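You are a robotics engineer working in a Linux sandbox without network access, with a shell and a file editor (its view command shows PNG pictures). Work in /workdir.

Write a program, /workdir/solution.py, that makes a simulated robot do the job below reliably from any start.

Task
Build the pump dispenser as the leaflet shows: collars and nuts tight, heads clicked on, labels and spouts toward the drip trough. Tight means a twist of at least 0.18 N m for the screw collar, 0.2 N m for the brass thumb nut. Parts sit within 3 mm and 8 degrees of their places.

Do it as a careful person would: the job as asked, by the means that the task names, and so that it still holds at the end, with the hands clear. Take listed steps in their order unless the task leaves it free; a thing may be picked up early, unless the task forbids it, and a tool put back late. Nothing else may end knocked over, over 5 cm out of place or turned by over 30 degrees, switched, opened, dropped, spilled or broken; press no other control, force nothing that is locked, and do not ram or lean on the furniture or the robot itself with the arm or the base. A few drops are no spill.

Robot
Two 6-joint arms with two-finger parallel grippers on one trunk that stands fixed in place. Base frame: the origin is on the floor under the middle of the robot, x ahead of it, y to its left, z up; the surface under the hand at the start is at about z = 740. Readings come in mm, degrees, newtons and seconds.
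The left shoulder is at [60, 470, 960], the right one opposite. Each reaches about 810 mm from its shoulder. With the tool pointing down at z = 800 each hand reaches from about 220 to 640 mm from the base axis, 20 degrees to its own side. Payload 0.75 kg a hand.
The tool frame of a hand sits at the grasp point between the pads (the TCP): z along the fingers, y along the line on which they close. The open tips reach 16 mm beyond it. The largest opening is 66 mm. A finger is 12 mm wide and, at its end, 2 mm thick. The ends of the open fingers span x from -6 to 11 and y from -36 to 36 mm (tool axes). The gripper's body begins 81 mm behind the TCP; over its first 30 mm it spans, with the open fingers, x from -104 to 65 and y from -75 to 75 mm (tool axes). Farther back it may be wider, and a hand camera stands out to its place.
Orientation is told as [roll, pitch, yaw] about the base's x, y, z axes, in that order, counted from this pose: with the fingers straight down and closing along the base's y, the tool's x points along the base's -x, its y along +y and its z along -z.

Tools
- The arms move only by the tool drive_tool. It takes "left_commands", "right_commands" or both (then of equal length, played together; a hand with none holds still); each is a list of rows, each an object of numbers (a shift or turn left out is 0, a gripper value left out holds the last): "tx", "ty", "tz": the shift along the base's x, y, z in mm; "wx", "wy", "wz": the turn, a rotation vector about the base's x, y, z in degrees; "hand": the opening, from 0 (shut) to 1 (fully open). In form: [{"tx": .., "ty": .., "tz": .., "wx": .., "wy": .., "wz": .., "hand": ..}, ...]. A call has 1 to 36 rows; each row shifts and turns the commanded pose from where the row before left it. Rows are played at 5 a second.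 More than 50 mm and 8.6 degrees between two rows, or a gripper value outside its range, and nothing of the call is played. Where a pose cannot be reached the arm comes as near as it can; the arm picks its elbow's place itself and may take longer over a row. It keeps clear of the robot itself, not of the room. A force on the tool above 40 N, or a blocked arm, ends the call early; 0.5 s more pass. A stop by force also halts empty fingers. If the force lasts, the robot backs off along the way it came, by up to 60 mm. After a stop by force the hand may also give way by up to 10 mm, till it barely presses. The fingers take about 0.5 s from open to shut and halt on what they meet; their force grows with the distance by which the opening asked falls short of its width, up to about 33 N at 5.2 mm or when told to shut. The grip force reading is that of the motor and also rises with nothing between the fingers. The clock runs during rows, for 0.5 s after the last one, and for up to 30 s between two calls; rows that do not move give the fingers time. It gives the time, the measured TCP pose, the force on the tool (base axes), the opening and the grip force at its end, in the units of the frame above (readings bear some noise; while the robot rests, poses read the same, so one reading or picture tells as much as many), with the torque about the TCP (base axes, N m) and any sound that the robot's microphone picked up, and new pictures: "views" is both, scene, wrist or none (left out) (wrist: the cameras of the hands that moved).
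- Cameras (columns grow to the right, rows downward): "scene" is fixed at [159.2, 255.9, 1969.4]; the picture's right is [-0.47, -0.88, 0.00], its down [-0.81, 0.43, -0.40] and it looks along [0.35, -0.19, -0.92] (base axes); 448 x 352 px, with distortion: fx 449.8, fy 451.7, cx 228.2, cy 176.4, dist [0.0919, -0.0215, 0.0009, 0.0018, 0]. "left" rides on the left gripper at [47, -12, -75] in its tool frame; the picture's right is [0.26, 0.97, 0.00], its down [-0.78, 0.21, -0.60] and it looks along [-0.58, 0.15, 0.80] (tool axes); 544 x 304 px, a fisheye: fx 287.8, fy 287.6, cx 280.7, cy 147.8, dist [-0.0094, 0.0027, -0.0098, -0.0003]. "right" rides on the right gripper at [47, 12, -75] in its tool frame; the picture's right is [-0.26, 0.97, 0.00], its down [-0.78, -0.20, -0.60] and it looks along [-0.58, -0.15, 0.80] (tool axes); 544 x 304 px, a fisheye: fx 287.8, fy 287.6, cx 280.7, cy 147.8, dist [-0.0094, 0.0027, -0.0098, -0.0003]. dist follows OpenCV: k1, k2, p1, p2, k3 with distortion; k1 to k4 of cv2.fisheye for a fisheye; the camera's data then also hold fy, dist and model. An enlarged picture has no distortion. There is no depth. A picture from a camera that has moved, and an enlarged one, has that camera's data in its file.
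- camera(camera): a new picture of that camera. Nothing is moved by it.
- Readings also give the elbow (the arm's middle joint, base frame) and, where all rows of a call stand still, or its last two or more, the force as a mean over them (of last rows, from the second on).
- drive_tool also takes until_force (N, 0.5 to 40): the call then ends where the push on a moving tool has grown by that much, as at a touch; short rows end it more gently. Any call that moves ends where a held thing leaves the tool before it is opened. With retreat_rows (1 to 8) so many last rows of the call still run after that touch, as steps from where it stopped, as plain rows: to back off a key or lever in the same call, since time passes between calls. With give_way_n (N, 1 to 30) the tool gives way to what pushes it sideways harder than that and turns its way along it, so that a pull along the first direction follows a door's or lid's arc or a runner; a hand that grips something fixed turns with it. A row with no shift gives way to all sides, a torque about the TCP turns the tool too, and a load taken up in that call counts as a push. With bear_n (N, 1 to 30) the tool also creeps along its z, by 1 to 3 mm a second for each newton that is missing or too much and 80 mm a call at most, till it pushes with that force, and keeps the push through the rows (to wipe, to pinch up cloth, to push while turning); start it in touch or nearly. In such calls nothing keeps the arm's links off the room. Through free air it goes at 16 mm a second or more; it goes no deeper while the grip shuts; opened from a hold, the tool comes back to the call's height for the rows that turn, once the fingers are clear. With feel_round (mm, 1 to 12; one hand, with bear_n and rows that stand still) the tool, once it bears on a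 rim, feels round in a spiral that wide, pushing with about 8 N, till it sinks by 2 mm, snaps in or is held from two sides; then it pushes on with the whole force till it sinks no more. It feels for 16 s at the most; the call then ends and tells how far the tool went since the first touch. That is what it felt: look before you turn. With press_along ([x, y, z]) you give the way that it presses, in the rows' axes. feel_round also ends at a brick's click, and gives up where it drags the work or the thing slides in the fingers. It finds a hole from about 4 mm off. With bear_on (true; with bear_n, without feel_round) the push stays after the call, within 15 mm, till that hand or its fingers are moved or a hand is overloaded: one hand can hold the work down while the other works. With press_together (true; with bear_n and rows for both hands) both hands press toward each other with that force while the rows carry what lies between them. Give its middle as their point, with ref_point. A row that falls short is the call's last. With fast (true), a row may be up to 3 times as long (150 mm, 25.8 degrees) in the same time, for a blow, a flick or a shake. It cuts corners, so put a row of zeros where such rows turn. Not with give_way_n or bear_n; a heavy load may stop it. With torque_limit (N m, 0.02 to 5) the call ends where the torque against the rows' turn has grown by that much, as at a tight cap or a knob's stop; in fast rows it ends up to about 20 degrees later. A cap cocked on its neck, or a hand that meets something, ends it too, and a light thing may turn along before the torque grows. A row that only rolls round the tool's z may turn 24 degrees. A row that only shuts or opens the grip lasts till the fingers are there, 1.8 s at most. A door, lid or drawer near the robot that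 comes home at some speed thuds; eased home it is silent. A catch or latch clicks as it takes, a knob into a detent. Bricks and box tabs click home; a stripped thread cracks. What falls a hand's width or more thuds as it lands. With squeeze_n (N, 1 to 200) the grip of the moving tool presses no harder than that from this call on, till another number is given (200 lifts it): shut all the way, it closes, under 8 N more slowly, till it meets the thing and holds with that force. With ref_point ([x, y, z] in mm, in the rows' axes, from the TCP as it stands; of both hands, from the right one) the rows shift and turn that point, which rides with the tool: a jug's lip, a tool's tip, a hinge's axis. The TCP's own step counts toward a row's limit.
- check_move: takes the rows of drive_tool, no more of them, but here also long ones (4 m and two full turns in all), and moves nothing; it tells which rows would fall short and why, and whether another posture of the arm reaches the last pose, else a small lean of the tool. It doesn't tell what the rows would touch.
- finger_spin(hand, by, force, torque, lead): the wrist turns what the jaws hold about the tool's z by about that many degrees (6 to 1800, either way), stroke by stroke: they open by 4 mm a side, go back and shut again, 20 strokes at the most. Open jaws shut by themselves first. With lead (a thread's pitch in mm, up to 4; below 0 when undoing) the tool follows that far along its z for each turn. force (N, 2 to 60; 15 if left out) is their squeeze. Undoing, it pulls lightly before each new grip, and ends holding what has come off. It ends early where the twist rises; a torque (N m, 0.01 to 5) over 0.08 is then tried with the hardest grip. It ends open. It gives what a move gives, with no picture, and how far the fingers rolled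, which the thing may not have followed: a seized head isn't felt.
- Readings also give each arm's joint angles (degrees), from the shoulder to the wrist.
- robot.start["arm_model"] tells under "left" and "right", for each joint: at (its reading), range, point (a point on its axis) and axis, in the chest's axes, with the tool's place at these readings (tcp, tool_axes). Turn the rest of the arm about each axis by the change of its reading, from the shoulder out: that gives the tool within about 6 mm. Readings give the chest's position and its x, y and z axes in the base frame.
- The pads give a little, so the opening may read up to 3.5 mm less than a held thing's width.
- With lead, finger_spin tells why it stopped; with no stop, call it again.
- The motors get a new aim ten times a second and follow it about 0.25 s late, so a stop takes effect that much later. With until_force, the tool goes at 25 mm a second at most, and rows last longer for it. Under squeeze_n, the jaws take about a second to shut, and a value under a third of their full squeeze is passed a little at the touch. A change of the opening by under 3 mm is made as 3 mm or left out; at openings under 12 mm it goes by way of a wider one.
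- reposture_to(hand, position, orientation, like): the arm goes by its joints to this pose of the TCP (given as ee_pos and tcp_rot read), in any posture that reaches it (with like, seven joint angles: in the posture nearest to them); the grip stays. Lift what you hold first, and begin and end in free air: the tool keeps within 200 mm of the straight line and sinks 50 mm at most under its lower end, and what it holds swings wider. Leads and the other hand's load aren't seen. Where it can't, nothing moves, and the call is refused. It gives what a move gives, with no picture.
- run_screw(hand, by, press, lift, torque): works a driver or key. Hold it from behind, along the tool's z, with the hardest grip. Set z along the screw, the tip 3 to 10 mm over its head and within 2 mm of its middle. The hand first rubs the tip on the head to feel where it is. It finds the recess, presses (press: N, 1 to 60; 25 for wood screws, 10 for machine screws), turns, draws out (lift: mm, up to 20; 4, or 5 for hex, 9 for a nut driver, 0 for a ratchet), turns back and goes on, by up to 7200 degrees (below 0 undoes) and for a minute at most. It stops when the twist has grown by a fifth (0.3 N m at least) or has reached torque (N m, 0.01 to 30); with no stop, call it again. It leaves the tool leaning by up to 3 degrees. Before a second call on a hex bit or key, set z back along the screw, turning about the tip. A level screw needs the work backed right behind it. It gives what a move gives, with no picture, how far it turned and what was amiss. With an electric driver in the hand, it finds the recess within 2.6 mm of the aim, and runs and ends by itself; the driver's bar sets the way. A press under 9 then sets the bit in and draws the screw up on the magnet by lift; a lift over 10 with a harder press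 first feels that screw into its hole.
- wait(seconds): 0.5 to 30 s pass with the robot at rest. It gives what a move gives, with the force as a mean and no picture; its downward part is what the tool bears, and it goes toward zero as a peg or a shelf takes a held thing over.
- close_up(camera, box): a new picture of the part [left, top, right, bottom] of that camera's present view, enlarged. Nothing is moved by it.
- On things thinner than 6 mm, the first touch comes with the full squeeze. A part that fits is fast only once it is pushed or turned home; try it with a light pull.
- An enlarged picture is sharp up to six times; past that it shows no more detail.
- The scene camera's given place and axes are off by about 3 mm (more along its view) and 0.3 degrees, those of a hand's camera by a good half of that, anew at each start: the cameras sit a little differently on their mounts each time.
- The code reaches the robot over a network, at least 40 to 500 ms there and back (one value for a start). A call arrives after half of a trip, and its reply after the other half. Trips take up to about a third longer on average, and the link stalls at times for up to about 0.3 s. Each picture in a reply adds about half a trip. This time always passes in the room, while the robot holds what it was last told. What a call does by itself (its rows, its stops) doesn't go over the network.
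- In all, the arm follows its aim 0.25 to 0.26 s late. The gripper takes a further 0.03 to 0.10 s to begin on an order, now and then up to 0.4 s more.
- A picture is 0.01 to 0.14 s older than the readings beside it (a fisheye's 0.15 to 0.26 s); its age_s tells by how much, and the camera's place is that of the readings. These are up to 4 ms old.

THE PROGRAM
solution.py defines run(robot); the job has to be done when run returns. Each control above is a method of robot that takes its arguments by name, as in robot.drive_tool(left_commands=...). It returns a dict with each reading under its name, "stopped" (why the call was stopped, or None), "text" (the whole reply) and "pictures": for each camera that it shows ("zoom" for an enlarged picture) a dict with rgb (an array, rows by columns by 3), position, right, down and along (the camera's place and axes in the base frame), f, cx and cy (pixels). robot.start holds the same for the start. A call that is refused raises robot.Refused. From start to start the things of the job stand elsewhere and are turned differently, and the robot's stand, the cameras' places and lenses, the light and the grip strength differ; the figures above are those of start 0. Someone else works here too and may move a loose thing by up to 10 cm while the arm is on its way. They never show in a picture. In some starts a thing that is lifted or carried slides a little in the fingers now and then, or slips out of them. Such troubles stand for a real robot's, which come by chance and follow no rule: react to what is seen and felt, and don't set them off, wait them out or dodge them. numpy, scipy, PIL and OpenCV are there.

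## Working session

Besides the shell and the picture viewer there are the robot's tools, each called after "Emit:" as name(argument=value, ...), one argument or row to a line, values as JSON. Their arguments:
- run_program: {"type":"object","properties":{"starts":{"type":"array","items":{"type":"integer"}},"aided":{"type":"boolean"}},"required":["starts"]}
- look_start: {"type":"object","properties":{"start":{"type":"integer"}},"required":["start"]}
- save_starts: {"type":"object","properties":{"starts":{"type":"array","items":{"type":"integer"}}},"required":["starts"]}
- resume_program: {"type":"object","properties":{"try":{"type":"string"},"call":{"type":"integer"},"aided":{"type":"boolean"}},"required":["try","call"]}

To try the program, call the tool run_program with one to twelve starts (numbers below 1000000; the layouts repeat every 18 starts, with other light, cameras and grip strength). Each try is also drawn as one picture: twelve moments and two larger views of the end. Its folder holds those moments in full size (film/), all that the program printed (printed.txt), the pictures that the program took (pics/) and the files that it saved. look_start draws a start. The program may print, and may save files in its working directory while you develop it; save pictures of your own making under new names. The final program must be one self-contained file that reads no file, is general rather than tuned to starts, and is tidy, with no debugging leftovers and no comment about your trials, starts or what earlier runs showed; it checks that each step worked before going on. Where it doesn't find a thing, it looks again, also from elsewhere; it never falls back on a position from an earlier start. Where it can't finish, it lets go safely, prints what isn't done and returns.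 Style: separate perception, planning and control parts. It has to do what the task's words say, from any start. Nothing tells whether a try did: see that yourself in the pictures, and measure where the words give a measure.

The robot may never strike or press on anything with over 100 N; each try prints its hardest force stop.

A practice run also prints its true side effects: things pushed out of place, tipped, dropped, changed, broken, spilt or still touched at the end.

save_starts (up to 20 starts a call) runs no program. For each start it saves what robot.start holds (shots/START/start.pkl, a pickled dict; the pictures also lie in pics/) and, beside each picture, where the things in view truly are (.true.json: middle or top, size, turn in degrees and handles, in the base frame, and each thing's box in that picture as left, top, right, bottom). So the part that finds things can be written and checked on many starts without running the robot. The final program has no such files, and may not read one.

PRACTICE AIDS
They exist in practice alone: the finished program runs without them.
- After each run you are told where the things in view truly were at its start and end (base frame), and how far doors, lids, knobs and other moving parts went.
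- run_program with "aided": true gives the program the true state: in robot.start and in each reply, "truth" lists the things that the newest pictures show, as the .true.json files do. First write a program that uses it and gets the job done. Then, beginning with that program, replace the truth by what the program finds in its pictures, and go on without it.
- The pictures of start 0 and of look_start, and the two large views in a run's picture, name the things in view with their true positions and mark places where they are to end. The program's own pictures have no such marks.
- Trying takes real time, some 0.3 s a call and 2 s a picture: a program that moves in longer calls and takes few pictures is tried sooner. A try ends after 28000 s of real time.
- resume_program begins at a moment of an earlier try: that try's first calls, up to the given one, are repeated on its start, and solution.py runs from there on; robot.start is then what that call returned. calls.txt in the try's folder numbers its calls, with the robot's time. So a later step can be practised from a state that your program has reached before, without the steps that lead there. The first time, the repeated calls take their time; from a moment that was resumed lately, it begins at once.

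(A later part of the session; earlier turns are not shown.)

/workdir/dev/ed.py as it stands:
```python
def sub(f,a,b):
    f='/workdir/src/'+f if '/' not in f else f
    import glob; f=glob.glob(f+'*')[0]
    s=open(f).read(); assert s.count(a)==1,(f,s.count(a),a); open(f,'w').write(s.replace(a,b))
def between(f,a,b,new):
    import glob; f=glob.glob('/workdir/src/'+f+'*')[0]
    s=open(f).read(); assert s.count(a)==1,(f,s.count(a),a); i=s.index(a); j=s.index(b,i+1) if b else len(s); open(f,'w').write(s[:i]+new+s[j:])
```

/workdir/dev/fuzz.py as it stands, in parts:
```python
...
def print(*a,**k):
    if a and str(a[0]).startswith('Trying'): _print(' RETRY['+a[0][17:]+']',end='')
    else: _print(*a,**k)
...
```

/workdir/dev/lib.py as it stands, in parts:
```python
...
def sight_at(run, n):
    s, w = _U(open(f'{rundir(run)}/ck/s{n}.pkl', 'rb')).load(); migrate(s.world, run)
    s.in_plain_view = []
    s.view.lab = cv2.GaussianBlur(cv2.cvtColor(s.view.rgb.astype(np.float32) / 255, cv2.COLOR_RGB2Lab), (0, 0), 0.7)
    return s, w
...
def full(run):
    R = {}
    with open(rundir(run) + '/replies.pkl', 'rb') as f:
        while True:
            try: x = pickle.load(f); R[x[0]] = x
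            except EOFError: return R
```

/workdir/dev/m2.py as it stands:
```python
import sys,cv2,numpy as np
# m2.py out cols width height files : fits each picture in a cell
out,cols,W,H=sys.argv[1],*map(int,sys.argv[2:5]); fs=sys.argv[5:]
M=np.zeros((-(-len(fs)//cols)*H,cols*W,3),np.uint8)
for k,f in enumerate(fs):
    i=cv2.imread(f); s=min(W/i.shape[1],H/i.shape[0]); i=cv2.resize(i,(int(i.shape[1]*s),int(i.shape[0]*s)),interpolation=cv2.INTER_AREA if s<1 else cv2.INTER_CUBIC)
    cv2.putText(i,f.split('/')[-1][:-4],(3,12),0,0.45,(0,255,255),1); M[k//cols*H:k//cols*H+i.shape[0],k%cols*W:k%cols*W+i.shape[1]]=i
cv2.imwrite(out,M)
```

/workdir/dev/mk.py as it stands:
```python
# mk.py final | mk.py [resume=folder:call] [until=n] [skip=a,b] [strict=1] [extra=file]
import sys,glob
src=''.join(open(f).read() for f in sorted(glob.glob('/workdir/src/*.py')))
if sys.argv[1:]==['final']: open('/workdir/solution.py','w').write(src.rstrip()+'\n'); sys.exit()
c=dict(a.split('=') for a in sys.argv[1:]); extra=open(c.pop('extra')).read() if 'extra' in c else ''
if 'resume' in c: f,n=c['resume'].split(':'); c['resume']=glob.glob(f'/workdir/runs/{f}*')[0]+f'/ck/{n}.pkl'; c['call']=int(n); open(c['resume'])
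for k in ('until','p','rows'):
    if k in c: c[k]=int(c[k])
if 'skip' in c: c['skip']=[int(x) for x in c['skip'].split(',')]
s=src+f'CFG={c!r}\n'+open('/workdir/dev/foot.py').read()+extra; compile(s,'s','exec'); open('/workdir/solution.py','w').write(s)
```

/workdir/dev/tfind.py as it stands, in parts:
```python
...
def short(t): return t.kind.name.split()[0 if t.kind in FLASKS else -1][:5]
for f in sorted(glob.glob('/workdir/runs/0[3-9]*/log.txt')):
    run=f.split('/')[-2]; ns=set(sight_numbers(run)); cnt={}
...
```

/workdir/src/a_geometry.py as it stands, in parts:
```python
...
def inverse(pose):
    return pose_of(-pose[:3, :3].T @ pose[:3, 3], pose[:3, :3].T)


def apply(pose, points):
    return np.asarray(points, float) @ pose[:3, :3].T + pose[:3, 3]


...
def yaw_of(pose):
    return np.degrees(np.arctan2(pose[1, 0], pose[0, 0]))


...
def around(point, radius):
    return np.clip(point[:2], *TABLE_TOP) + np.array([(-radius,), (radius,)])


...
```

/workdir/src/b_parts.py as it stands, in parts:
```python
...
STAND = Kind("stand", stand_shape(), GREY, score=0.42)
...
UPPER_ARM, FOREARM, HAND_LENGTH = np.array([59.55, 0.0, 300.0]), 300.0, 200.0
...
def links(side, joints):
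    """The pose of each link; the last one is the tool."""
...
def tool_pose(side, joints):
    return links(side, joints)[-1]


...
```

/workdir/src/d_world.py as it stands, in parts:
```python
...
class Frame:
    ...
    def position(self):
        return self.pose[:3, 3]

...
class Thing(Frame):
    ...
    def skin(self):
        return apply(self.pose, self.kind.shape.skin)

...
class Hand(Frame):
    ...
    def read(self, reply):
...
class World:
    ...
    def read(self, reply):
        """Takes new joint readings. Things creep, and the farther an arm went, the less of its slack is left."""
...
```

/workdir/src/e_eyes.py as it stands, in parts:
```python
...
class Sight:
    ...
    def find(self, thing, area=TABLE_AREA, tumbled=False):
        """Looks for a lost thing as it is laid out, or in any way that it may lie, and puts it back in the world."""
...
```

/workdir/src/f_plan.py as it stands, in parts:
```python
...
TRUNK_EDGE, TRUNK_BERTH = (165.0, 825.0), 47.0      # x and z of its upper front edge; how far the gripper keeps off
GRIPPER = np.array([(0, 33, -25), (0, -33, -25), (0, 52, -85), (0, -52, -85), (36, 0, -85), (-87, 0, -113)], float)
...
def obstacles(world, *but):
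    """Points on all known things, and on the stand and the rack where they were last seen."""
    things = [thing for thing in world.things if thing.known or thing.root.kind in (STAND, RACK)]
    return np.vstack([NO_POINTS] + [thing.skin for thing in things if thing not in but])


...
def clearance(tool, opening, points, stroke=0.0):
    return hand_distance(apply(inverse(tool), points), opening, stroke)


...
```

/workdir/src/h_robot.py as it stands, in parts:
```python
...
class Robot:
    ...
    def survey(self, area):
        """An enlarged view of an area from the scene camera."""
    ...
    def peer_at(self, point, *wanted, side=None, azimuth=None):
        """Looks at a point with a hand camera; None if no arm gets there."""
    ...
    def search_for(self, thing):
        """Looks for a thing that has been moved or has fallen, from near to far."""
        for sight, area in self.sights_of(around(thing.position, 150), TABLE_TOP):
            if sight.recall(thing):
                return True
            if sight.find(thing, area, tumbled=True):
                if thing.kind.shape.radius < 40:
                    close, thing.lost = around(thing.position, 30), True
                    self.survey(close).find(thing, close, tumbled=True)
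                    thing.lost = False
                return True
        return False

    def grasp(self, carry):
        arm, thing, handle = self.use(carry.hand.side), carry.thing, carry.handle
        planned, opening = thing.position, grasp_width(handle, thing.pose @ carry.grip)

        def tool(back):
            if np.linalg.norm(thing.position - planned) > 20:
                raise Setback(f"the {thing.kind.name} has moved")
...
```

```bash
cd /workdir; grep -H "leant" runs/0[3-9]*/log.txt | sed 's#runs/##; s#/log.txt##' | cut -c1-60,60-220 | awk -F: '{c[$1]++; if (c[$1]<=2) print}' | cut -c1-200; sed -n '1,216p' src/f_plan.py
```

```text
051_start129: 684  1199   > drive_tool  the left wrist leant on something, up to 17 N
051_start129: 686  1201   > drive_tool  left hand out of reach, approached as far as the arm can: row 3 (row 3: the arm would meet the robot's body; short by 6.0 mm and 0.0 degrees) | the left wrist l
# ======================================================================================
# Planning
# ======================================================================================

BUILDER = "left"            # the arm that assembles
WRIST_REACH = 593.0         # from the shoulder, with the elbow still a little bent
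JOINT_RANGE = np.array([(-165, -95, 28, -100, 14, -166), (165, 69.3, 165, 100, 120, 166)])
JOINT_MARGIN = np.array([10, 2, 6, 40, 10, 40])
TRUNK_EDGE, TRUNK_BERTH = (165.0, 825.0), 47.0      # x and z of its upper front edge; how far the gripper keeps off
GRIPPER = np.array([(0, 33, -25), (0, -33, -25), (0, 52, -85), (0, -52, -85), (36, 0, -85), (-87, 0, -113)], float)
PAD = np.array([0.0, 0.0, 11.0])        # the middle of the grip in the tool frame
FINGERTIP = np.array([3.8, 0.0, 11.0])  # the middle of the pads, which lies a little off the wrist's axis
WRIST_TURN = 160.0          # how far the last joint is wound either way for screwing
OFF_CENTRE_PULL = 40.0      # a longer pull in an outer pocket would swing the stand round
ROOM = 22.0                 # that loose things have to leave to the stand as it is dragged past
HANDOVER_REACH = 610.0      # the stand should leave the other arm this much room to put parts down for the builder
STALLING = 50.0             # the cost of a pull that is likely to fail
NO_POINTS = np.zeros((0, 3))
AZIMUTHS = np.arange(0, 360, 15)


@dataclass(eq=False)
class Place:
    """Where a part belongs."""
    kind: Kind
    stand: Thing
    offset: tuple           # from the part that it sits on, or else from the stand
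    rims: tuple             # the heights above its seat at which it may catch on its way down
    base: "Place" = None
    proud: float = 0.0      # the height at which it rests until it is screwed or pressed home
    leeway: tuple = (2.8, 2.8, 2.8)     # how far off a part that sits right may be seen
    sides: tuple = (0,)     # the azimuths on the stand along which to check on it
    thing: Thing = None     # the part, once it has been put there
    wound: float = 0.0      # degrees that it has been screwed down
    fast: bool = False      # it was felt to be tight, or heard to snap
    done: bool = False      # it was seen to sit right

    @property
    def host(self):
        return self.base.thing if self.base else self.stand

    @property
    def pose(self):
        return pose_of(apply(self.host.pose, self.offset), self.stand.pose[:3, :3])

    @property
    def rise(self):
        return self.rims[0] + 12

    def miss(self, thing):
        """The twist from the place to a thing, leaving out the turns that make no difference."""
        yaw = yaw_of(thing.pose) - yaw_of(self.pose)
        allowed = yaw - wrap(yaw, self.kind.span) if self.kind.span else yaw
        return twist_between(spun(self.pose, allowed), thing.pose)

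    def haunts(self, spin):
        """The (parent, local pose) in which a part that is dropped here may stay. The bar may swing about a stem."""
        drops = [(spin, height) for height in (self.proud, *self.rims)]
        drops += [(swing, 0) for swing in range(9, 180, 9) if self.kind is BAR]
        return [(self.host, inverse(self.host.pose) @ shifted(spun(self.pose, angle), height * UP))
                for angle, height in drops]

    def bears(self, thing):
        miss = self.miss(thing)
        return np.linalg.norm(miss[:2]) < 15 and miss[2] > -8

    def holds(self, thing):
        """Whether a thing has got past the rims."""
        miss = self.miss(thing)
        return np.linalg.norm(miss[:2]) < 4 and miss[2] < self.rims[-1] - 2 and tilt_of(thing.pose) < 10

    def seats(self, thing):
        miss = self.miss(thing)
        square = abs(miss[5]) < 5 and (self.fast or np.linalg.norm(miss[3:5]) < 6)
        return square and np.linalg.norm(np.r_[miss[:2], max(miss[2], 0)] / self.leeway) < 1


def leaflet_places(stand):
    """All places in the order of the leaflet's steps."""
    trough = [Place(TROUGH, stand, (SEAT_X, 0, PLATE_TOP), (RAIL_TOP - PLATE_TOP,),
                    leeway=(8, 8, 1.2), sides=(90, -90))]
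    flasks = [Place(kind, stand, (ROW_X, y, PLATE_TOP), (POCKET_TOP - PLATE_TOP,))
              for kind, y in zip(FLASKS, POCKET_YS)]
    tubes = [Place(TUBE, stand, (0, 0, NECK_TOP + 1), (TUBE_LENGTH, 25), flask) for flask in flasks]
    collars = [Place(COLLAR, stand, (0, 0, 94.5), (52, 37, 14), flask, 7.5) for flask in flasks]
    bar = [Place(BAR, stand, (ROW_X, 0, POST_TOP), (34, STUD_TOP - POST_TOP), leeway=(3, 3, 5))]
    nuts = [Place(NUT, stand, (ROW_X, y, POST_TOP + BAR_THICKNESS), (13,), proud=6, leeway=(3, 3, 4)) for y in POST_YS]
    heads = [Place(HEAD, stand, (0, 0, STEM_TOP - 9.5), (11.0,), tube, 6) for tube in tubes]
    return trough + flasks + tubes + collars + bar + nuts + heads


def free_sleeve(world, rack):
    """The place in the rack that is farthest from any tube."""
    sleeves = [Place(TUBE, rack, (0, y, SLEEVE_TOP), (TUBE_LENGTH, 25)) for y in SLEEVE_YS]
    tubes = np.array([tube.position for tube in world.all(TUBE)])
    return max(sleeves, key=lambda sleeve: np.linalg.norm(tubes - sleeve.pose[:3, 3], axis=1).min())


def next_aim(misses):
    """The likeliest offset of a hole from where it is seen, after a part has missed it at some offsets."""
    spots = table_grid(0.25, [(-4, -4), (3, 3)])[:, :2]
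    chance = np.exp(-np.linalg.norm(spots, axis=1) / 0.7)
    for miss in misses:
        chance *= 1 - 0.9 * np.exp(-np.sum((spots - miss) ** 2, axis=1))
    return spots[chance.argmax()]


def obstacles(world, *but):
    """Points on all known things, and on the stand and the rack where they were last seen."""
    things = [thing for thing in world.things if thing.known or thing.root.kind in (STAND, RACK)]
    return np.vstack([NO_POINTS] + [thing.skin for thing in things if thing not in but])


def reach_to(side, points):
    return np.linalg.norm((points - shoulder(side))[..., :2], axis=-1)


def tool_rotation(azimuth, pitch=0.0, roll=0.0):
    """The hand camera looks toward the azimuth, and with a pitch the fingers point that way too."""
    return turn(azimuth * UP) @ turn((0, -pitch, 0)) @ turn((roll, 0, 0)) @ TOOL_DOWN


def within_reach(side, tool):
    """The tool pose, drawn toward the shoulder at the same height if it is too far off."""
    wrist = apply(tool, -HAND_LENGTH * UP) - shoulder(side)
    excess = np.linalg.norm(wrist[:2]) - np.sqrt(WRIST_REACH ** 2 - wrist[2] ** 2)
    return shifted(tool, -max(excess, 0) * unit(wrist * (1, 1, 0)))


def lowest(tool, opening):
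    return apply(tool, np.vstack(hand_hulls(opening)))[:, 2].min()


def above_table(tool, opening):
    return shifted(tool, max(TABLE_Z + 0.7 - lowest(tool, opening), 0) * UP)


def resting(kind, pose):
    """The pose, raised or lowered until a thing just touches the table."""
    return shifted(pose, (TABLE_Z - apply(pose, kind.shape.skin)[:, 2].min()) * UP)


def roll_of(tool):
    """By how much the line between the pads slopes."""
    return np.degrees(np.arcsin(np.clip(tool[2, 1], -1, 1)))


def levelled(tool):
    """The tool pose, rolled back until neither finger hangs much lower than the other."""
    excess = roll_of(tool) - np.clip(roll_of(tool), -10, 10)
    return twist_about(apply(tool, PAD), np.r_[0, 0, 0, excess * unit(np.cross(UP, tool[:3, 1]))]) @ tool


def grasp_width(handle, tool):
    """The opening just before the fingers shut; with a roll it is less, to keep the lower finger up."""
    return max(handle.approach - abs(roll_of(tool)) / 2.5, handle.width + 7)


def way_out(tool, thing):
    """How far the tool has to back off along the fingers until they are above a thing."""
    return (thing.skin[:, 2].max() - apply(tool, (4, 0, TIP_Z))[2]) / max(-tool[2, 2], 0.6)


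def clearance(tool, opening, points, stroke=0.0):
    return hand_distance(apply(inverse(tool), points), opening, stroke)


def nearby(points, centre, radius=270):
    return points[np.linalg.norm(points - centre, axis=1) < radius]


def strain(hand, tool):
    """A cost that grows toward the ends of the joints' ranges and is infinite past them."""
    joints = joints_for(hand.side, tool)
    readings = joints - (hand.true_joints - hand.joints)
    margins = np.minimum(np.minimum(joints, readings) - JOINT_RANGE[0], JOINT_RANGE[1] - readings)
    if margins.min() <= 0 or reach_to(hand.side, tool[:3, 3]) < 170:
        return np.inf
    as_read = tool_pose(hand.side, readings) if tool[0, 3] < TRUNK_EDGE[0] + 240 else tool
    from_trunk = np.linalg.norm(np.maximum(apply(as_read, GRIPPER)[:, ::2] - TRUNK_EDGE, 0), axis=1).min() - TRUNK_BERTH
    bad_luck = sum(np.abs(joints - posture).max() < 10 for posture in hand.failures)
    if from_trunk <= 0 or bad_luck > 4:
        return np.inf
    return np.exp(-margins / JOINT_MARGIN).sum() + 2 * np.exp(-from_trunk / 10) + min(bad_luck, 1.5)


def effort(hand, tool, opening, rise, points, stroke=0.0):
    """The cost of working at a tool pose among obstacle points, and of backing off or rising from there."""
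    cost = strain(hand, tool)
    if cost < np.inf:
        cost = max(cost, strain(hand, shifted(tool, rise * UP)))
    if cost < np.inf:
        gap = min(clearance(tool @ pose_of(-back * UP), opening, points, stroke)
                  for back in ((0, 35) if tilt_of(tool) < 175 else (0,)))
        cost += 4 * np.exp(-gap / 6) if gap > -5 else np.inf
    return cost


def travel_height(world, hand, goal):
    """A height of the TCP at which the hand and its load pass over all that is near their way."""
    ends = [joints_for(hand.side, pose) for pose in (hand.pose, goal)]
    poses = [tool_pose(hand.side, joints) for joints in np.linspace(*ends, 7)]
    load = apply(hand.held.local, hand.held.kind.shape.skin) if hand.held else NO_POINTS
    body = np.vstack(hand_hulls(hand.opening) + [load])
    hang = max(-(body @ pose[2, :3]).min() for pose in poses)
    points = obstacles(world, hand.held, *world.all(LEAFLET))
    near = np.any([np.linalg.norm(points[:, :2] - pose[:2, 3], axis=1) < 170 for pose in poses], axis=0)
    return points[near, 2].max(initial=TABLE_Z) + hang + 25


def viewpoint(hand, point, azimuth, distance, slant):
    """The tool pose from which the hand camera sees a point between the open fingers."""
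    rotation = tool_rotation(azimuth, slant - 24)
    return pose_of(point - rotation @ (hand.camera.local[:3, 3] + distance * turn((0, -24, 0)) @ UP), rotation)
```

```bash
cd /workdir; cat > /tmp/t129.py <<'E'
exec(open('/workdir/dev/lib.py').read())
run='051_start129'
for n in (676,681,683,685):
    s,w=sight_at(run,n); h=s.world.hands['left']; pts=obstacles(s.world,w[0])
    L=links('left',h.true_joints)
    loc=apply(inverse(h.pose),pts); wl=apply(inverse(L[3]),pts)
    d=np.linalg.norm(pts-L[3][:3,3],axis=1); i=d.argmin()
    print(n,'joints',h.true_joints.round(),'tcp',h.position.round(),'wrist',L[3][:3,3].round(),'elbow',L[2][:3,3].round(),'clear',round(clearance(h.pose,h.opening,pts)),'nearest to wrist',pts[i].round(),d[i].round(),'tool',loc[i].round(),'forearm',wl[i].round())
st=[t for t in s.world.things if t.kind is STAND][0]; print(st.position,yaw_of(st.pose))
E
python /tmp/t129.py; awk '$1>=676 && $1<=690' runs/051_start129/log.txt | cut -c1-330; sed -n '245,400p' src/f_plan.py; ls runs/051_start129/film
```

```text
676 joints [ 83.  56.  68. -59.  65. 114.] tcp [279. -59. 786.] wrist [124. -58. 911.] elbow [  94.  190. 1078.] clear 59 nearest to wrist [314.   9. 754.] 256.0 tool [ 2. 68. 46.] forearm [249. -30.  51.]
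681 joints [ 82.  48.  85. -71.  49. 118.] tcp [281. -45. 787.] wrist [130.  -6. 913.] elbow [  98.  211. 1118.] clear 45 nearest to wrist [314.  12. 754.] 243.0 tool [15. 64. 34.] forearm [210. -43. 115.]
683 joints [ 80.  51.  81. -70.  50. 117.] tcp [296. -53. 774.] wrist [144. -16. 899.] elbow [ 106.  202. 1101.] clear 33 nearest to wrist [314.   9. 754.] 225.0 tool [12. 65. 15.] forearm [198. -41. 100.]
685 joints [ 80.  53.  78. -71.  49. 117.] tcp [301. -65. 775.] wrist [149. -23. 898.] elbow [ 109.  200. 1095.] clear 40 nearest to wrist [314.   9. 754.] 222.0 tool [17. 75.  8.] forearm [195. -49.  93.]
[428.03 197.49 740.29] 5.373618619251933
 676  1179   look 1.5s  nut 0.72 d1.7/1.6 | sta89 tro71 lea97 nut76 hea70 hea82
 677  1182   > drive_tool  left hand out of reach, approached as far as the arm can: row 4 (row 4: the arm would meet the robot's body; short by 4.0 mm and 0.0 degrees)
 677  1182 SETBACK the left arm stopped: out of reach
 677  1182   miss [-121.2 -367.5 -115.3  158.    84.9    1.1] 
 677  1182   miss [-111.8 -297.6 -130.2    0.    -0.2   -0. ] 
 677  1182 PICK left nut [317. -57. 755.] cost 2.9 tilt 130
 678  1189   move l 341 err [ 4.5  2.3  5.6  0.1 -0.7  0.9]  
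 680  1193   move l 322 err [ 0.4  1.8  3.6 -0.1  0.1  0.2]  
 681  1193   look 1.0s  nut 0.72 d1.1/2.3 | sta58 tro65 lea77 nut75 hea72 hea69
 682  1196   move l 21 err [ 0.1 -0.7  3.5 -0.4 -0.  -0.1]  
 683  1196   look 0.6s  nut 0.69 d0.4/0.5 | sta90 lea97 nut78 hea66 hea57
 684  1199   > drive_tool  the left wrist leant on something, up to 17 N
 684  1199   move l 13 err [-10.6  -9.   17.4  -1.5  -0.3  -0.7]  
 685  1199   look 0.6s  nut 0.69 d0.2/0.3 | sta81 lea97 nut78 hea64 hea71
 686  1201   > drive_tool  left hand out of reach, approached as far as the arm can: row 3 (row 3: the arm would meet the robot's body; short by 6.0 mm and 0.0 degrees) | the left wrist leant on something, up to 16 N
 686  1201 SETBACK the left arm stopped: out of reach
 686  1201   miss [-120.5 -368.3 -115.4  155.6   89.1    1. ] 
 686  1201   miss [-111.2 -298.3 -130.2   -0.    -0.3    0. ] 
 686  1201 PICK left nut [317. -57. 755.] cost 3.6 tilt 142
 687  1208   > drive_tool {'fast': True} the left wrist leant on something, up to 13 N
 687  1208   move l 330 err [16.9  7.1 -9.5  1.8  0.2  1.1]  
 689  1212   move l 316 err [ 8.1  5.2 -6.1  0.5  0.1  0.9]  
 690  1212   look 0.6s  nut 0.59 d0.6/0.8 | nut70

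def leans(kind, fitting):
    """The (cost, handle, pitch, roll) to try, cheapest first. To fit a tube, the camera has to see its end."""
    handle, pitches = kind.handles[0], (0, 12, -12, 24, -24, 36, 46)
    if fitting:
        pitches = (0, -10, -20, -28, -36, -44) if kind is TUBE else (0,)
    options = [(abs(pitch) / 25, handle, pitch, 0) for pitch in pitches]
    if kind is not TUBE:
        options.append((2, replace(handle, approach=handle.width + 7), 0, 0))
    if kind.span == 180 and not fitting:
        options += [((abs(pitch) + 2 * abs(roll)) / 25, handle, pitch, roll)
                    for roll in (10, -10, 18, -18, 25, -25) for pitch in pitches if abs(roll) < 25 or not pitch]
        options += [(2.5 + abs(roll) / 12, rim, 0, roll) for rim in kind.handles[1:]
                    for roll in (25, -25, 30, -30, 36, -36, 42, -42)]
    return sorted(options, key=lambda option: option[0])


def spins(kind):
    """The turns about a thing's axis that make no difference."""
    return np.arange(0, 360, kind.span or 15)


def put_effort(hand, handle, tool, rise, points):
    return effort(hand, above_table(levelled(tool), handle.release), handle.release, rise, points)


def plan_carry(world, hand, thing, goal=None, rise=30, fitting=False, start=None):
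    """The easiest grip that suits both where a thing is and where it has to go, if that is known."""
    kind, start = thing.kind, thing.pose if start is None else start
    others = obstacles(world, thing, *(world.all(CRADLE) if kind is BAR else ()))
    at_start, at_goal = (NO_POINTS if pose is None else nearby(others, pose[:3, 3]) for pose in (start, goal))
    pad, azimuths = PAD if fitting else FINGERTIP, AZIMUTHS
    if kind.span == 180:
        azimuths = (90, 270)
    elif kind is HEAD:
        azimuths = AZIMUTHS[np.abs(wrap(AZIMUTHS, 180)) <= 30]

    @functools.cache
    def put_cost(handle, *angles):
        return 0 if goal is None else put_effort(hand, handle, goal @ grip_pose(handle, pad, *angles), rise, at_goal)

    best = Carry(np.inf, hand, thing)
    for (lean_cost, handle, pitch, roll), azimuth in itertools.product(leans(kind, fitting), azimuths):
        if lean_cost > best.cost:
            break
        grip = grip_pose(handle, pad, azimuth, pitch, roll)
        opening = grasp_width(handle, start @ grip)
        cost = lean_cost + effort(hand, start @ grip, opening, kind.lift, at_start, (opening - handle.width) / 2)
        if cost < best.cost and lowest(start @ grip, opening) > TABLE_Z - 2 - abs(roll) / 12:
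            cost += min(put_cost(handle, (azimuth + spin) % 360, pitch, roll) for spin in spins(kind))
            best = min(best, Carry(cost, hand, thing, handle, grip), key=lambda option: option.cost)
    return best


def easiest_goal(world, hand, goal, rise):
    """The goal for a held thing, spun so that the hand gets there most easily; None if it cannot."""
    thing = hand.held
    points = nearby(obstacles(world, thing), goal[:3, 3])
    costs = {spin: put_effort(hand, thing.handle, spun(goal, spin) @ inverse(thing.local), rise, points)
             for spin in (spins(thing.kind) if tilt_of(goal) < 5 else [0])}
    spin = min(costs, key=costs.get)
    return spun(goal, spin) if costs[spin] < np.inf else None


def gaps_to(points):
    """A function that tells how far spots on the table are from the nearest of some points."""
    cell, origin = 4, TABLE_AREA[0] - 200
    size = ((TABLE_AREA[1] + 200 - origin) / cell).astype(int)

    def cells(spots):
        return tuple(np.moveaxis(np.clip((spots[..., :2] - origin) / cell, 0, size - 1).astype(int), -1, 0))

    free = np.ones(size, np.uint8)
    free[cells(points)] = 0
    gaps = cell * np.minimum(cv2.distanceTransform(free, cv2.DIST_L2, 5), size.sum())
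    return lambda spots: gaps[cells(spots)]


def free_spots(world, hand, thing, keep_clear=NO_POINTS, builder_reach=565):
    """Yields poses on the table with room about them that both that hand and the builder reach."""
    points = np.vstack([obstacles(world, thing), keep_clear])
    gaps, tall_gaps, to_room = map(gaps_to, (points, points[points[:, 2] > TABLE_Z + 70], keep_clear))
    spots = table_grid(10)
    to_builder, to_hand = reach_to(BUILDER, spots), reach_to(hand.side, spots)
    spot_cost = (np.maximum(110 - tall_gaps(spots), 0) / 25 + np.linalg.norm(spots - thing.position, axis=1) / 500
                 + np.maximum(to_builder - 535, 0) / 30 + np.maximum(to_hand - 560, 0) / 50
                 + np.maximum(TABLE_AREA[0, 0] + 100 - spots[:, 0], 0) / 12)
    for posture in hand.failures:
        spot_cost += np.linalg.norm(spots - tool_pose(hand.side, posture)[:3, 3], axis=1) < 70
    reached = (to_builder > 285) & (to_builder < builder_reach) & (to_hand < 670)
    spots, spot_cost = spots[reached], spot_cost[reached]
    turns = np.arange(-thing.kind.span / 2, thing.kind.span / 2, 15) if thing.kind.span else np.zeros(1)
    rim = thing.kind.shape.skin[::max(1, len(thing.kind.shape.skin) // 80)]
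    costs = []
    for angle in turns:
        footprints = spots[:, None] + rim @ turn((yaw_of(thing.pose) + angle) * UP).T
        gap = gaps(footprints).min(1)
        rim_gap = np.minimum(footprints[..., :2] - TABLE_AREA[0], TABLE_AREA[1] - footprints[..., :2]).min((1, 2))
        cost = spot_cost + np.maximum(40 - gap, 0) / 8 + abs(angle) / 180
        costs.append(np.where((rim_gap > 15) & (gap > 12) & (to_room(footprints).min(1) > ROOM + 6), cost, np.inf))
    costs = np.array(costs)
    while costs.min() < np.inf:
        row, column = np.unravel_index(costs.argmin(), costs.shape)
        yield upright(*spots[column], yaw_of(thing.pose) + turns[row])
        costs[np.ix_(np.abs(turns - turns[row]) < 25, np.linalg.norm(spots - spots[column], axis=1) < 35)] = np.inf


def parking_spots(world, hand):
    """Yields poses to put a held thing down in: upright near the builder, upright anywhere, or as it is held."""
    thing = hand.held
    anywhere = functools.partial(free_spots, world, hand, thing, builder_reach=np.inf)
    if thing.kind is not TUBE:
        yield from itertools.islice(free_spots(world, hand, thing), 20)
        yield from anywhere()
    yield from (resting(thing.kind, pose_of(spot[:3, 3], thing.pose[:3, :3])) for spot in anywhere())


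def plan_righting(world, thing, keep_clear):
    """A (carry, goal) that tips a fallen part a quarter turn toward upright, or lays it where that can be done.

    A way to do so is a handle, the hand's azimuth against the part's top end, its pitch and roll as it takes the
    part, and its pitch as it puts it down. A tube cannot stand, so it is only tipped on its way into a flask.
    """
    kind, points = thing.kind, obstacles(world, thing)
    tips = [(kind.handles[0], 180, 51, 0, -38), (kind.handles[0], 0, -38, 0, 51)][:1 if kind is TUBE else 2]
    tips = [(kind.handles[1], 0, -24, 0, 52)] if kind is HEAD else tips
    moves = [(handle, side, pitch, roll, pitch) for handle, side, pitch, roll
             in itertools.product(kind.handles[1:] or kind.handles, (0, 180), (0, 24, 42), (0, 16, -16))]

    def cost_at(hand, handle, tool):
        return effort(hand, tool, handle.approach, 30, nearby(points, tool[:3, 3]))

    def taking(hand, pose, handle, side, pitch, roll):
        """The cheapest (cost, tool pose) to take the part from a pose."""
        ends = [heading(pose[:3, 2])] if tilt_of(pose) < 135 else [heading(-pose[:3, 0])] if kind.span else AZIMUTHS
        rotations = [tool_rotation(end + side, pitch, roll) for end in ends]
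        tools = [above_table(pose_of(apply(pose, handle.point) - rotation @ FINGERTIP, rotation), handle.approach)
                 for rotation in rotations]
        return min(((cost_at(hand, handle, tool), tool) for tool in tools), key=lambda option: option[0])

    plans = []
    for hand in world.hands.values():
        spots = [spot[:3, 3] for spot in itertools.islice(free_spots(world, hand, thing, keep_clear, np.inf), 8)]
        for handle, side, before, roll, after in tips * (kind is not TUBE) + moves:
            pick_cost, tool = taking(hand, thing.pose, handle, side, before, roll)
            grip, overhang = inverse(thing.pose) @ tool, np.linalg.norm(handle.point - kind.shape.middle)
            pick_cost += (8 + before / 25 + abs(roll) / 4 + overhang / 15) * (before == after)
            if pick_cost >= min((plan[0].cost for plan in plans), default=np.inf):
                continue
            for spot, slew in itertools.product(spots, (60, 100, -60, -100)):
                azimuth = heading(spot - shoulder(hand.side)) + slew
                goal = resting(kind, pose_of(spot, tool_rotation(azimuth, after, roll) @ grip[:3, :3].T))
                goal = shifted(goal, (spot - apply(goal, kind.shape.middle)) * (1, 1, 0))
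                onward = min(4, *(taking(hand, goal, *way[:4])[0] for way in tips)) if tilt_of(goal) > 45 else 0
                cost = pick_cost + cost_at(hand, handle, above_table(goal @ grip, handle.release)) + onward
                plans.append((Carry(cost + reach_to(BUILDER, spot) / 300, hand, thing, handle, grip), goal))
00_0s.png
01_53s.png
02_104s.png
03_165s.png
04_259s.png
05_412s.png
06_679s.png
07_838s.png
08_1034s.png
09_1274s.png
10_1574s.png
11_1876s.png
```

```bash
cd /workdir; cat > /tmp/t129.py <<'E'
exec(open('/workdir/dev/lib.py').read())
run='051_start129'
G=np.vstack([GRIPPER,[(0,0,-150),(0,0,-200),(66,0,-120)]])
def d(t): return np.linalg.norm(np.maximum(apply(t, G)[:, ::2] - TRUNK_EDGE, 0), axis=1).round()
for n in (676,681,683,685,690,692,694,696,698):
    s,w=sight_at(run,n); h=s.world.hands['left']
    print(n,'true',d(h.pose),'read',d(tool_pose('left',h.joints)), apply(tool_pose('left',h.joints),(0,0,-200)).round())
R=full(run)
for n in (677,682,684,686,687): print(n,R[n][3]['left_ee_pos'],R[n][3]['left_ft_force'],R[n][3]['left_torque'],R[n][3]['left_joint angles'])
E
python /tmp/t129.py; ls dev/trunk*; head -50 dev/trunk.py
```

```text
676 true [ 95.  95.  50.  50.  26. 128.  55.  86.   0.] read [100. 102.  55.  58.  32. 131.  53.  85.   0.] [134. -57. 910.]
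681 true [105.  88.  67.  42.  30. 131.  57.  88.   0.] read [112.  98.  73.  51.  38. 135.  56.  87.   0.] [140.  -5. 912.]
683 true [119. 104.  78.  55.  44. 132.  46.  75.   0.] read [126. 114.  84.  65.  52. 137.  48.  73.   7.] [153. -15. 898.]
685 true [125. 109.  84.  59.  49. 136.  49.  74.   5.] read [132. 119.  91.  70.  58. 141.  51.  72.  12.] [159. -21. 897.]
690 true [128. 194. 110. 213. 166. 159. 175. 195. 184.] read [135. 201. 118. 221. 175. 164. 182. 200. 193.] [332. 109. 936.]
692 true [115. 181.  97. 201. 152. 149. 161. 180. 168.] read [124. 189. 106. 210. 162. 155. 169. 187. 178.] [324.  91. 923.]
694 true [117. 183. 100. 203. 154. 152. 164. 183. 169.] read [126. 192. 108. 212. 164. 159. 172. 190. 180.] [326.  91. 924.]
696 true [121. 187. 102. 206. 155. 154. 162. 178. 167.] read [129. 195. 111. 215. 165. 161. 170. 186. 178.] [329.  82. 912.]
698 true [120. 186. 101. 205. 154. 154. 161. 177. 166.] read [128. 194. 110. 214. 164. 160. 169. 184. 177.] [328.  81. 911.]
677 [296.6, -47.0, 769.1] [-0.3, -2.6, 1.7] [0.11, 0.05, 0.08] [80.8, 57.5, 0.0, 67.6, -57.5, 63.6, 113.2]
682 [303.5, -41.0, 768.5] [-2.1, 8.5, 3.6] [-0.05, -0.01, -0.11] [79.1, 51.6, 0.0, 80.8, -67.3, 50.5, 115.4]
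684 [309.1, -52.6, 769.2] [-3.6, 9.5, 9.0] [0.02, 0.0, 0.25] [78.6, 52.7, 0.0, 78.3, -68.0, 49.5, 114.8]
686 [308.9, -54.1, 769.0] [-2.8, 3.5, 5.5] [-0.16, 0.04, -0.19] [78.5, 52.7, 0.0, 78.3, -68.2, 48.9, 114.9]
687 [149.8, 102.0, 1017.6] [2.4, -8.0, 1.0] [-0.08, -0.07, -0.06] [74.9, 5.8, 0.0, 91.1, 2.6, 85.7, 111.4]
dev/trunk.py
dev/trunk2.py
dev/trunk3.py
import sys,re,collections; sys.path.insert(0,'/workdir/dev')
from lib import *
P=pickle.load(open(rundir('044_start96')+'/probes.pkl','rb'))
D=[]; why=collections.Counter()
for side,tool,text in P:
    m=re.search(r'\(row (\d+): ([^;]*); short by ([\d.]+)',text)
    why[m[2] if m else text[:40]]+=1
    if m and 'body' in m[2]: D.append((side,tool,(int(m[1])-5)*5-float(m[3]),True))
    elif not m: D.append((side,tool,150,False))
if __name__=='__main__':
    print(why)
    rows=[]
    for side,tool,d,hit in D:
        t=shifted(tool,(-d,0,0)); mine=max(apply(t,GRIPPER)[:,0].min()-TRUNK_FRONT,t[2,3]-TRUNK_TOP)
        if hit: rows.append((round(mine),side[0],*t[:3,3].round(),round(heading(-t[:3,0])),round(np.degrees(np.arcsin(-t[2,0])))))
    rows.sort(reverse=True)
    print(np.percentile([r[0] for r in rows],[0,5,25,50,75,90,95,100]),len(rows))
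    for r in rows[:40]: print(*r)
```

View /workdir/runs/051_start129/film/09_1274s.png

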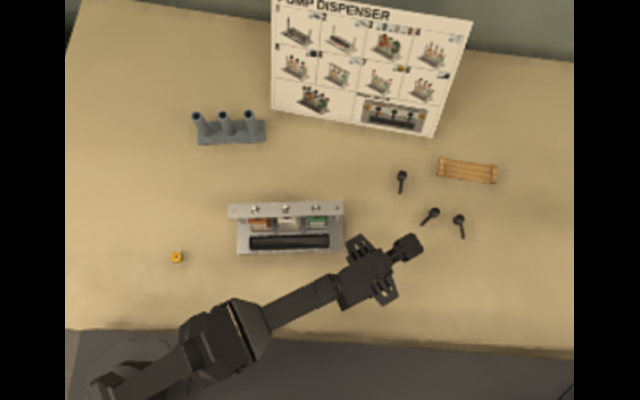

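```bash
cd /workdir/dev; grep -n "refuted" ../src/*.py | cut -c1-90; grep -n "GRIPPER\|TRUNK_" ../src/*.py | cut -c1-100; python - <<'E'
from ed import *
sub('f','''TRUNK_EDGE, TRUNK_BERTH = (165.0, 825.0), 47.0      # x and z of its upper front edge; how far the gripper keeps off
GRIPPER = np.array([(0, 33, -25), (0, -33, -25), (0, 52, -85), (0, -52, -85), (36, 0, -85), (-87, 0, -113)], float)
''','''TRUNK_EDGE = (165.0, 825.0)     # x and z of its upper front edge
HAND_BALLS = np.array([(0, 33, -25), (0, -33, -25), (0, 52, -85), (0, -52, -85), (36, 0, -85), (-87, 0, -113),
                       (0, 0, -HAND_LENGTH)])
BALL_RADII = np.array(6 * [47.0] + [90.0])      # how far these points of the gripper and the wrist keep off the trunk
''')
sub('f','''    from_trunk = np.linalg.norm(np.maximum(apply(as_read, GRIPPER)[:, ::2] - TRUNK_EDGE, 0), axis=1).min() - TRUNK_BERTH
''','''    past_edge = np.maximum(apply(as_read, HAND_BALLS)[:, ::2] - TRUNK_EDGE, 0)
    from_trunk = np.min(np.linalg.norm(past_edge, axis=1) - BALL_RADII)
''')
sub('h','''            if sight.find(thing, area, tumbled=True):
                if thing.kind.shape.radius < 40:
                    close, thing.lost = around(thing.position, 30), True
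                    self.survey(close).find(thing, close, tumbled=True)
                    thing.lost = False
                return True
        return False
''','''            if sight.find(thing, area, tumbled=True):
                if len(thing.refuted) > 2:
                    self.look_closer(thing)
                return True
        return False

    def look_closer(self, thing):
        """Has a hand make out how a thing lies."""
        middle, thing.lost = thing.skin.mean(0), True
        sight = self.peer_at(middle)
        if sight:
            sight.find(thing, around(middle, 30), tumbled=True)
        thing.lost = False
''')
E
cd ..
grep -n "force\b\|SETBACK" runs/051_start131/log.txt | cut -c1-260
```

```text
../src/d_world.py:42:        self.refuted = []       # the poses in which a hand has looke
../src/e_eyes.py:218:        """Favours a pose that accounts for much of a thing's colour,
../src/e_eyes.py:221:        alike = [old for old in thing.refuted[1:]
../src/h_robot.py:77:            thing.refuted.append(thing.pose)
../src/h_robot.py:140:        arm.hand.held, thing.fitted, thing.haunts, thing.refuted = t
../src/f_plan.py:9:TRUNK_EDGE, TRUNK_BERTH = (165.0, 825.0), 47.0      # x and z of its upper front 
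../src/f_plan.py:10:GRIPPER = np.array([(0, 33, -25), (0, -33, -25), (0, 52, -85), (0, -52, -85), (3
../src/f_plan.py:179:    as_read = tool_pose(hand.side, readings) if tool[0, 3] < TRUNK_EDGE[0] + 24
../src/f_plan.py:180:    from_trunk = np.linalg.norm(np.maximum(apply(as_read, GRIPPER)[:, ::2] - TR
71:  70   146   > drive_tool {'squeeze_n': 200} stopped in row 1 (left hand): the force on the tool passed its limit at 40 N (the readings are from after the stop); the commanded pose is now the measured one
72:  70   146 SETBACK the left arm stopped: stopped in row 1 (left hand): the force on the tool passed its limit at 40 N (the readings are from after the stop); the commanded pose is now the measured one
872: 617  1224 SETBACK the thumb nut has turned in the fingers
```

```bash
cd /workdir; sed -n '52,92p' runs/051_start131/log.txt | cut -c1-150; rm -f view/a.png; ls runs/051_start131/ov | sed -n '/^06[2-9]/p;/^07[0-9]/p' | tr '\n' ' '; python dev/m2.py view/a.png 2 700 392 $(ls runs/051_start131/ov/0{6[5-9],7[0-6]}.jpg 2>/dev/null | head -4)
```

```text
  53   110   move l 35 touch err [-0.1  0.7 -0.9  2.8 -2.2 -2.4] [11.1, -19.7, 1.0] tw -0.12
  54   113   move l 33 touch err [-0.1 -0.8  2.2  2.7 -2.3 -2.9] [11.2, -18.9, 1.0] tw -0.14
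  55   116   move l 34 touch err [ 0.4 -0.9  3.9  2.4 -2.5 -3.1] [10.5, -18.6, 1.6] tw -0.12
  56   118   move l 33 touch err [ 0.4 -1.7  4.5  2.1 -2.5 -3.2] [8.1, -16.1, 3.9] tw -0.11
  57   121   move l 32 touch err [ 0.7 -3.6  4.9  2.1 -2.6 -3.3] [10.1, -17.4, 2.4] tw -0.12
  58   123   move l 33 touch err [ 1.1 -5.4  5.7  2.1 -2.4 -3.5] [10.1, -18.1, 2.6] tw -0.11
  59   126   move l 35 touch err [ 2.  -4.8  6.1  1.9 -2.3 -3.7] [9.9, -17.5, 4.5] tw -0.12
  60   128   move l 21 touch err [-1.  -0.2 -0.1  0.1  0.2  0.4] [-6.7, 3.0, 2.6] tw -0.05
  61   130   move l 55 err [ 0.  -0.6  0.7 -0.1  0.1 -0. ]  
  62   130   look 0.6s  stand 0.80 d8.2/14.0 | tro64 rac69 lea92
  62   130   stand [482.1 252.6 740. ] 10 8
  62   130 PICK left body [346. 334. 740.] cost 0.3 tilt 0
  63   136   move l 180 err [-0.1 -0.5 -0.  -0.1 -0.2  0.1]  
  64   138   move l 46 err [-1.2  0.5 -2.1  0.1  0.2 -0.1]  
  65   138   look 0.6s  body 0.74 d3.5/1.3 | sta75 rac87 con63 lea73
  66   141   move l 22 err [-0.7  1.1 -1.2  0.   0.2  0.2]  
  67   141   look 0.1s  body 0.69 d0.4/0.2 | sta72 con65 lea84
  68   144   move l 14 err [-0.5  0.1 -0.9 -0.   0.1  0.3]  
  69   144   look 0.1s  body 0.69 d0.2/0.1 | sta74 con69
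  70   146   > drive_tool {'squeeze_n': 200} stopped in row 1 (left hand): the force on the tool passed its limit at 40 N (the readings are from after
  70   146 SETBACK the left arm stopped: stopped in row 1 (left hand): the force on the tool passed its limit at 40 N (the readings are from after the
  70   146 PICK left body [346. 335. 740.] cost 0.3 tilt 0
  71   148   opening 38.4 38.4 0.1
  72   151   move l 191 err [ 2.8  0.5  5.  -0.6 -0.7  0.5]  
  74   155   move l 124 err [-0.2  1.2  3.2 -0.1 -0.3  0.3]  
  75   157   move l 42 err [ 0.2 -0.1 -0.7  0.1  0.1 -0.1]  
  76   157   look 0.7s  body 0.75 d1.4/0.3 | sta68 tro94 rac79 sha87 con65 lea84
  77   160   move l 21 err [-0.2  0.1 -0.3  0.   0.1 -0.1]  
  78   160   look 0.1s  body 0.71 d0.2/0.3 | sta73 tro93 rac80 con68 lea80
  79   163   move l 14 err [ 0.  -0.2 -0.   0.2  0.2 -0.1]  
  80   163   look 0.1s  body 0.68 d0.8/0.1 | sta72 tro91 rac81 con64
  81   165   opening 0 200 23.0 32.5
  82   167   move l 26 err [-0.7  1.   1.4  0.  -0.2  0.1]  
  83   172   move l 233 err [-0.4 -1.  -1.5 -0.1  0.  -0.3]  
  84   172   look 0.4s  body 0.45 d0.0/0.0 | 
  85   175   move l 17 touch err [ 0.   0.2 -0.3 -0.1  0.2  0.5] [-0.2, -0.3, 6.5] tw -0.05
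  86   177   opening 31 30.8 0.1
  87   179   move l 26 err [-0.5  0.4  1.5  0.1  0.1 -0.1]  
  88   179   look 0.4s  body 0.76 d3.9/14.4 | 
  88   179 SETDOWN [330.7 572.3] 
  88   179 DRAG left [481.2 253.1 739.9] 11 [-20.1  22.3   0. ] tilt 24 y -3
062.jpg 065.jpg 067.jpg 069.jpg 076.jpg 078.jpg 
```

View /workdir/view/a.png

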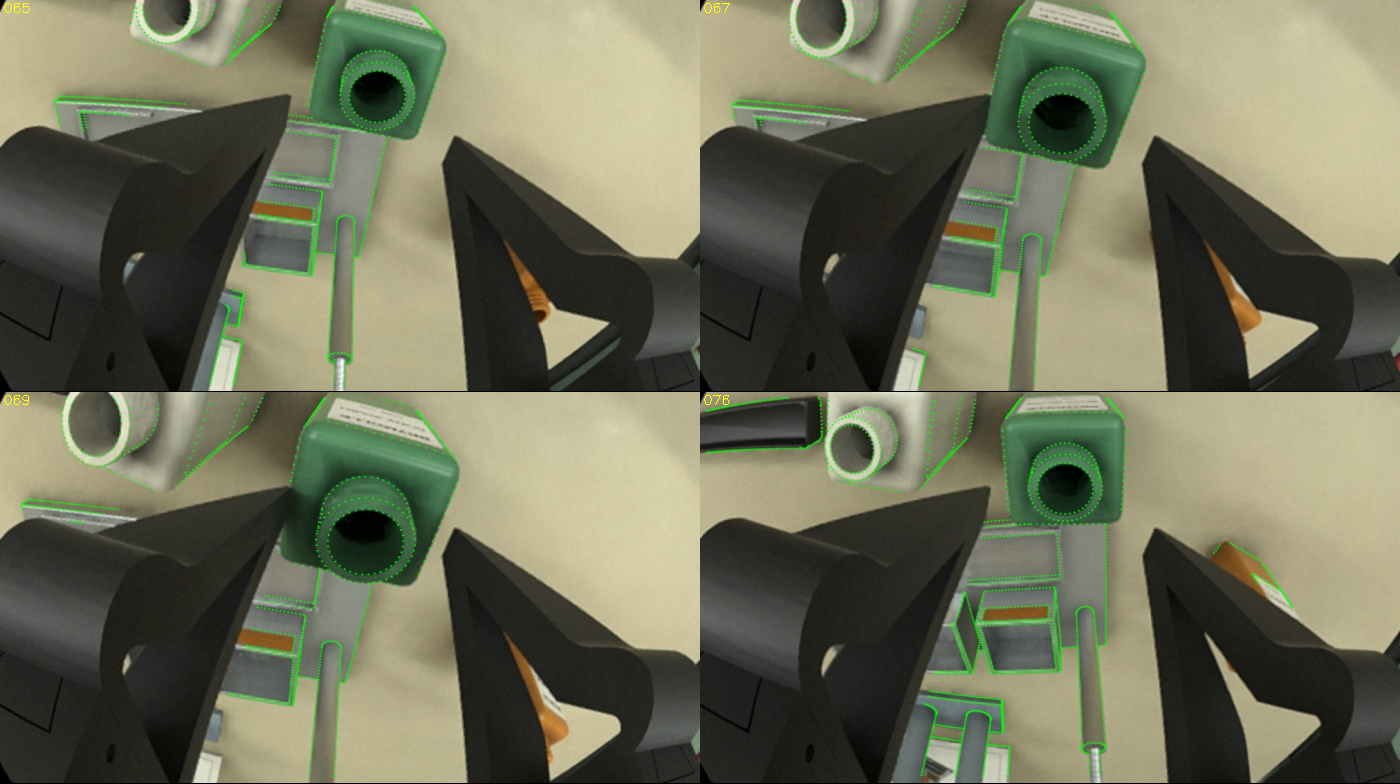

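```bash
cd /workdir; python dev/mk.py resume=051_start126:638 until=14
```

```text
(no output)
```

Emit:
resume_program(
  try="051_start126",
  call=638,
  aided=true,
)

```text
start 126: the program ran to its end; ended at 1431 s after 225 calls; force stops 0; side effects: none; picture: runs/052_start126/film.png
truly, at the start (base frame, mm): dispenser stand middle [573.0, 53.0, 812.0], turned -85.0 degrees; drip trough middle [405.0, 40.0, 749.0], turned -104.0 degrees; shampoo flask middle [511.0, 243.0, 793.0], turned -111.0 degrees; dip tube middle [670.0, 391.0, 821.0], turned -85.0 degrees; conditioner flask middle [437.0, 247.0, 793.0], turned -67.0 degrees; dip tube middle [674.0, 331.0, 821.0], turned -85.0 degrees; body wash flask middle [589.0, 296.0, 793.0], turned -93.0 degrees; dip tube middle [679.0, 271.0, 821.0], turned -85.0 degrees; locking bar middle [641.0, -311.0, 762.0], turned -94.0 degrees; screw collar middle [396.0, -146.0, 748.0], turned -64.0 degrees; pump head middle [541.0, -118.0, 751.0], turned -113.0 degrees; screw collar middle [433.0, -206.0, 748.0], turned -99.0 degrees; pump head middle [510.0, -194.0, 751.0], turned -115.0 degrees; screw collar middle [327.0, -158.0, 748.0], turned -59.0 degrees; pump head middle [423.0, -276.0, 751.0], turned -108.0 degrees; brass thumb nut middle [358.0, -360.0, 747.0], turned -124.0 degrees
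truly, at the end (base frame, mm): dispenser stand middle [401.0, 191.0, 812.0], turned -81.0 degrees; drip trough middle [367.0, 186.0, 759.0], turned -81.0 degrees; shampoo flask middle [412.0, 259.0, 803.0], turned -83.0 degrees; dip tube middle [411.0, 259.0, 829.0], turned 22.0 degrees; conditioner flask middle [422.0, 194.0, 803.0], turned -82.0 degrees; dip tube middle [422.0, 195.0, 829.0], turned -57.0 degrees; body wash flask middle [432.0, 129.0, 803.0], turned -81.0 degrees; dip tube middle [432.0, 129.0, 829.0], turned -66.0 degrees; locking bar middle [422.0, 194.0, 866.0], turned -81.0 degrees; screw collar middle [432.0, 129.0, 853.0], turned 163.0 degrees; pump head middle [541.0, -118.0, 751.0], turned -113.0 degrees; screw collar middle [422.0, 194.0, 853.0], turned 2.0 degrees; pump head middle [510.0, -194.0, 751.0], turned -115.0 degrees; screw collar middle [412.0, 259.0, 853.0], turned -6.0 degrees; pump head middle [423.0, -276.0, 751.0], turned -108.0 degrees; brass thumb nut middle [439.0, 83.0, 878.0], turned -65.0 degrees
```

```bash
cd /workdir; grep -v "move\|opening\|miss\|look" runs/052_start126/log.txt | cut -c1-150
```

```text
 638     0 resumed; drift [np.float64(0.06), np.float64(0.07)]
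 638     0 STEP 13 ck
 638     0 RECOVER ck ['nut']
 643  1036   find nut 0.62 [ 584. -303.  755.] 145 180
 643  1036 PICK right nut [ 584. -303.  755.] cost 4.5 tilt 129
 660  1063 SETDOWN [372.4 -62.2] 
 660  1063 PICK right nut [372. -62. 753.] cost 3.0 tilt 52
 675  1089 SETDOWN [404.    1.7] 
 675  1089 PICK left nut [326.  11. 740.] cost 2.1 tilt 0
 688  1112 INSERT nut ck
 697  1125 FINISH nut ck [-0.2 -0.   5.9]
 765  1255 DONE nut [ 0.  -0.1  1.4  0.5 -0.2 -0. ]
 765  1255   truth [([21.7, 111.9], [870.0, 885.0], 175)]
 765  1255 STEP 14 ck
 765  1255 PICK left nut [404.   3. 740.] cost 2.1 tilt 0
 778  1274 INSERT nut ck
 787  1287 FINISH nut ck [-0.2  0.   6.4]
 863  1431 DONE nut [-0.1 -0.3  1.  -0.3 -0.3  0. ]
 863  1431   truth [([21.8, 112.0], [870.0, 885.0], 175)]
 863  1431 STEP 15 ck
 863  1431 END left [ 0.5 -0.2  0.4 -1.9 -1.  -2.4  0.   0.3 -1.1  0.3  0.5 -0. ] right [-1.2 -0.1  0.1  3.6 -0.8  0.4  0.   0.1 -0.7  0.6 -0.9 -0. ]
```

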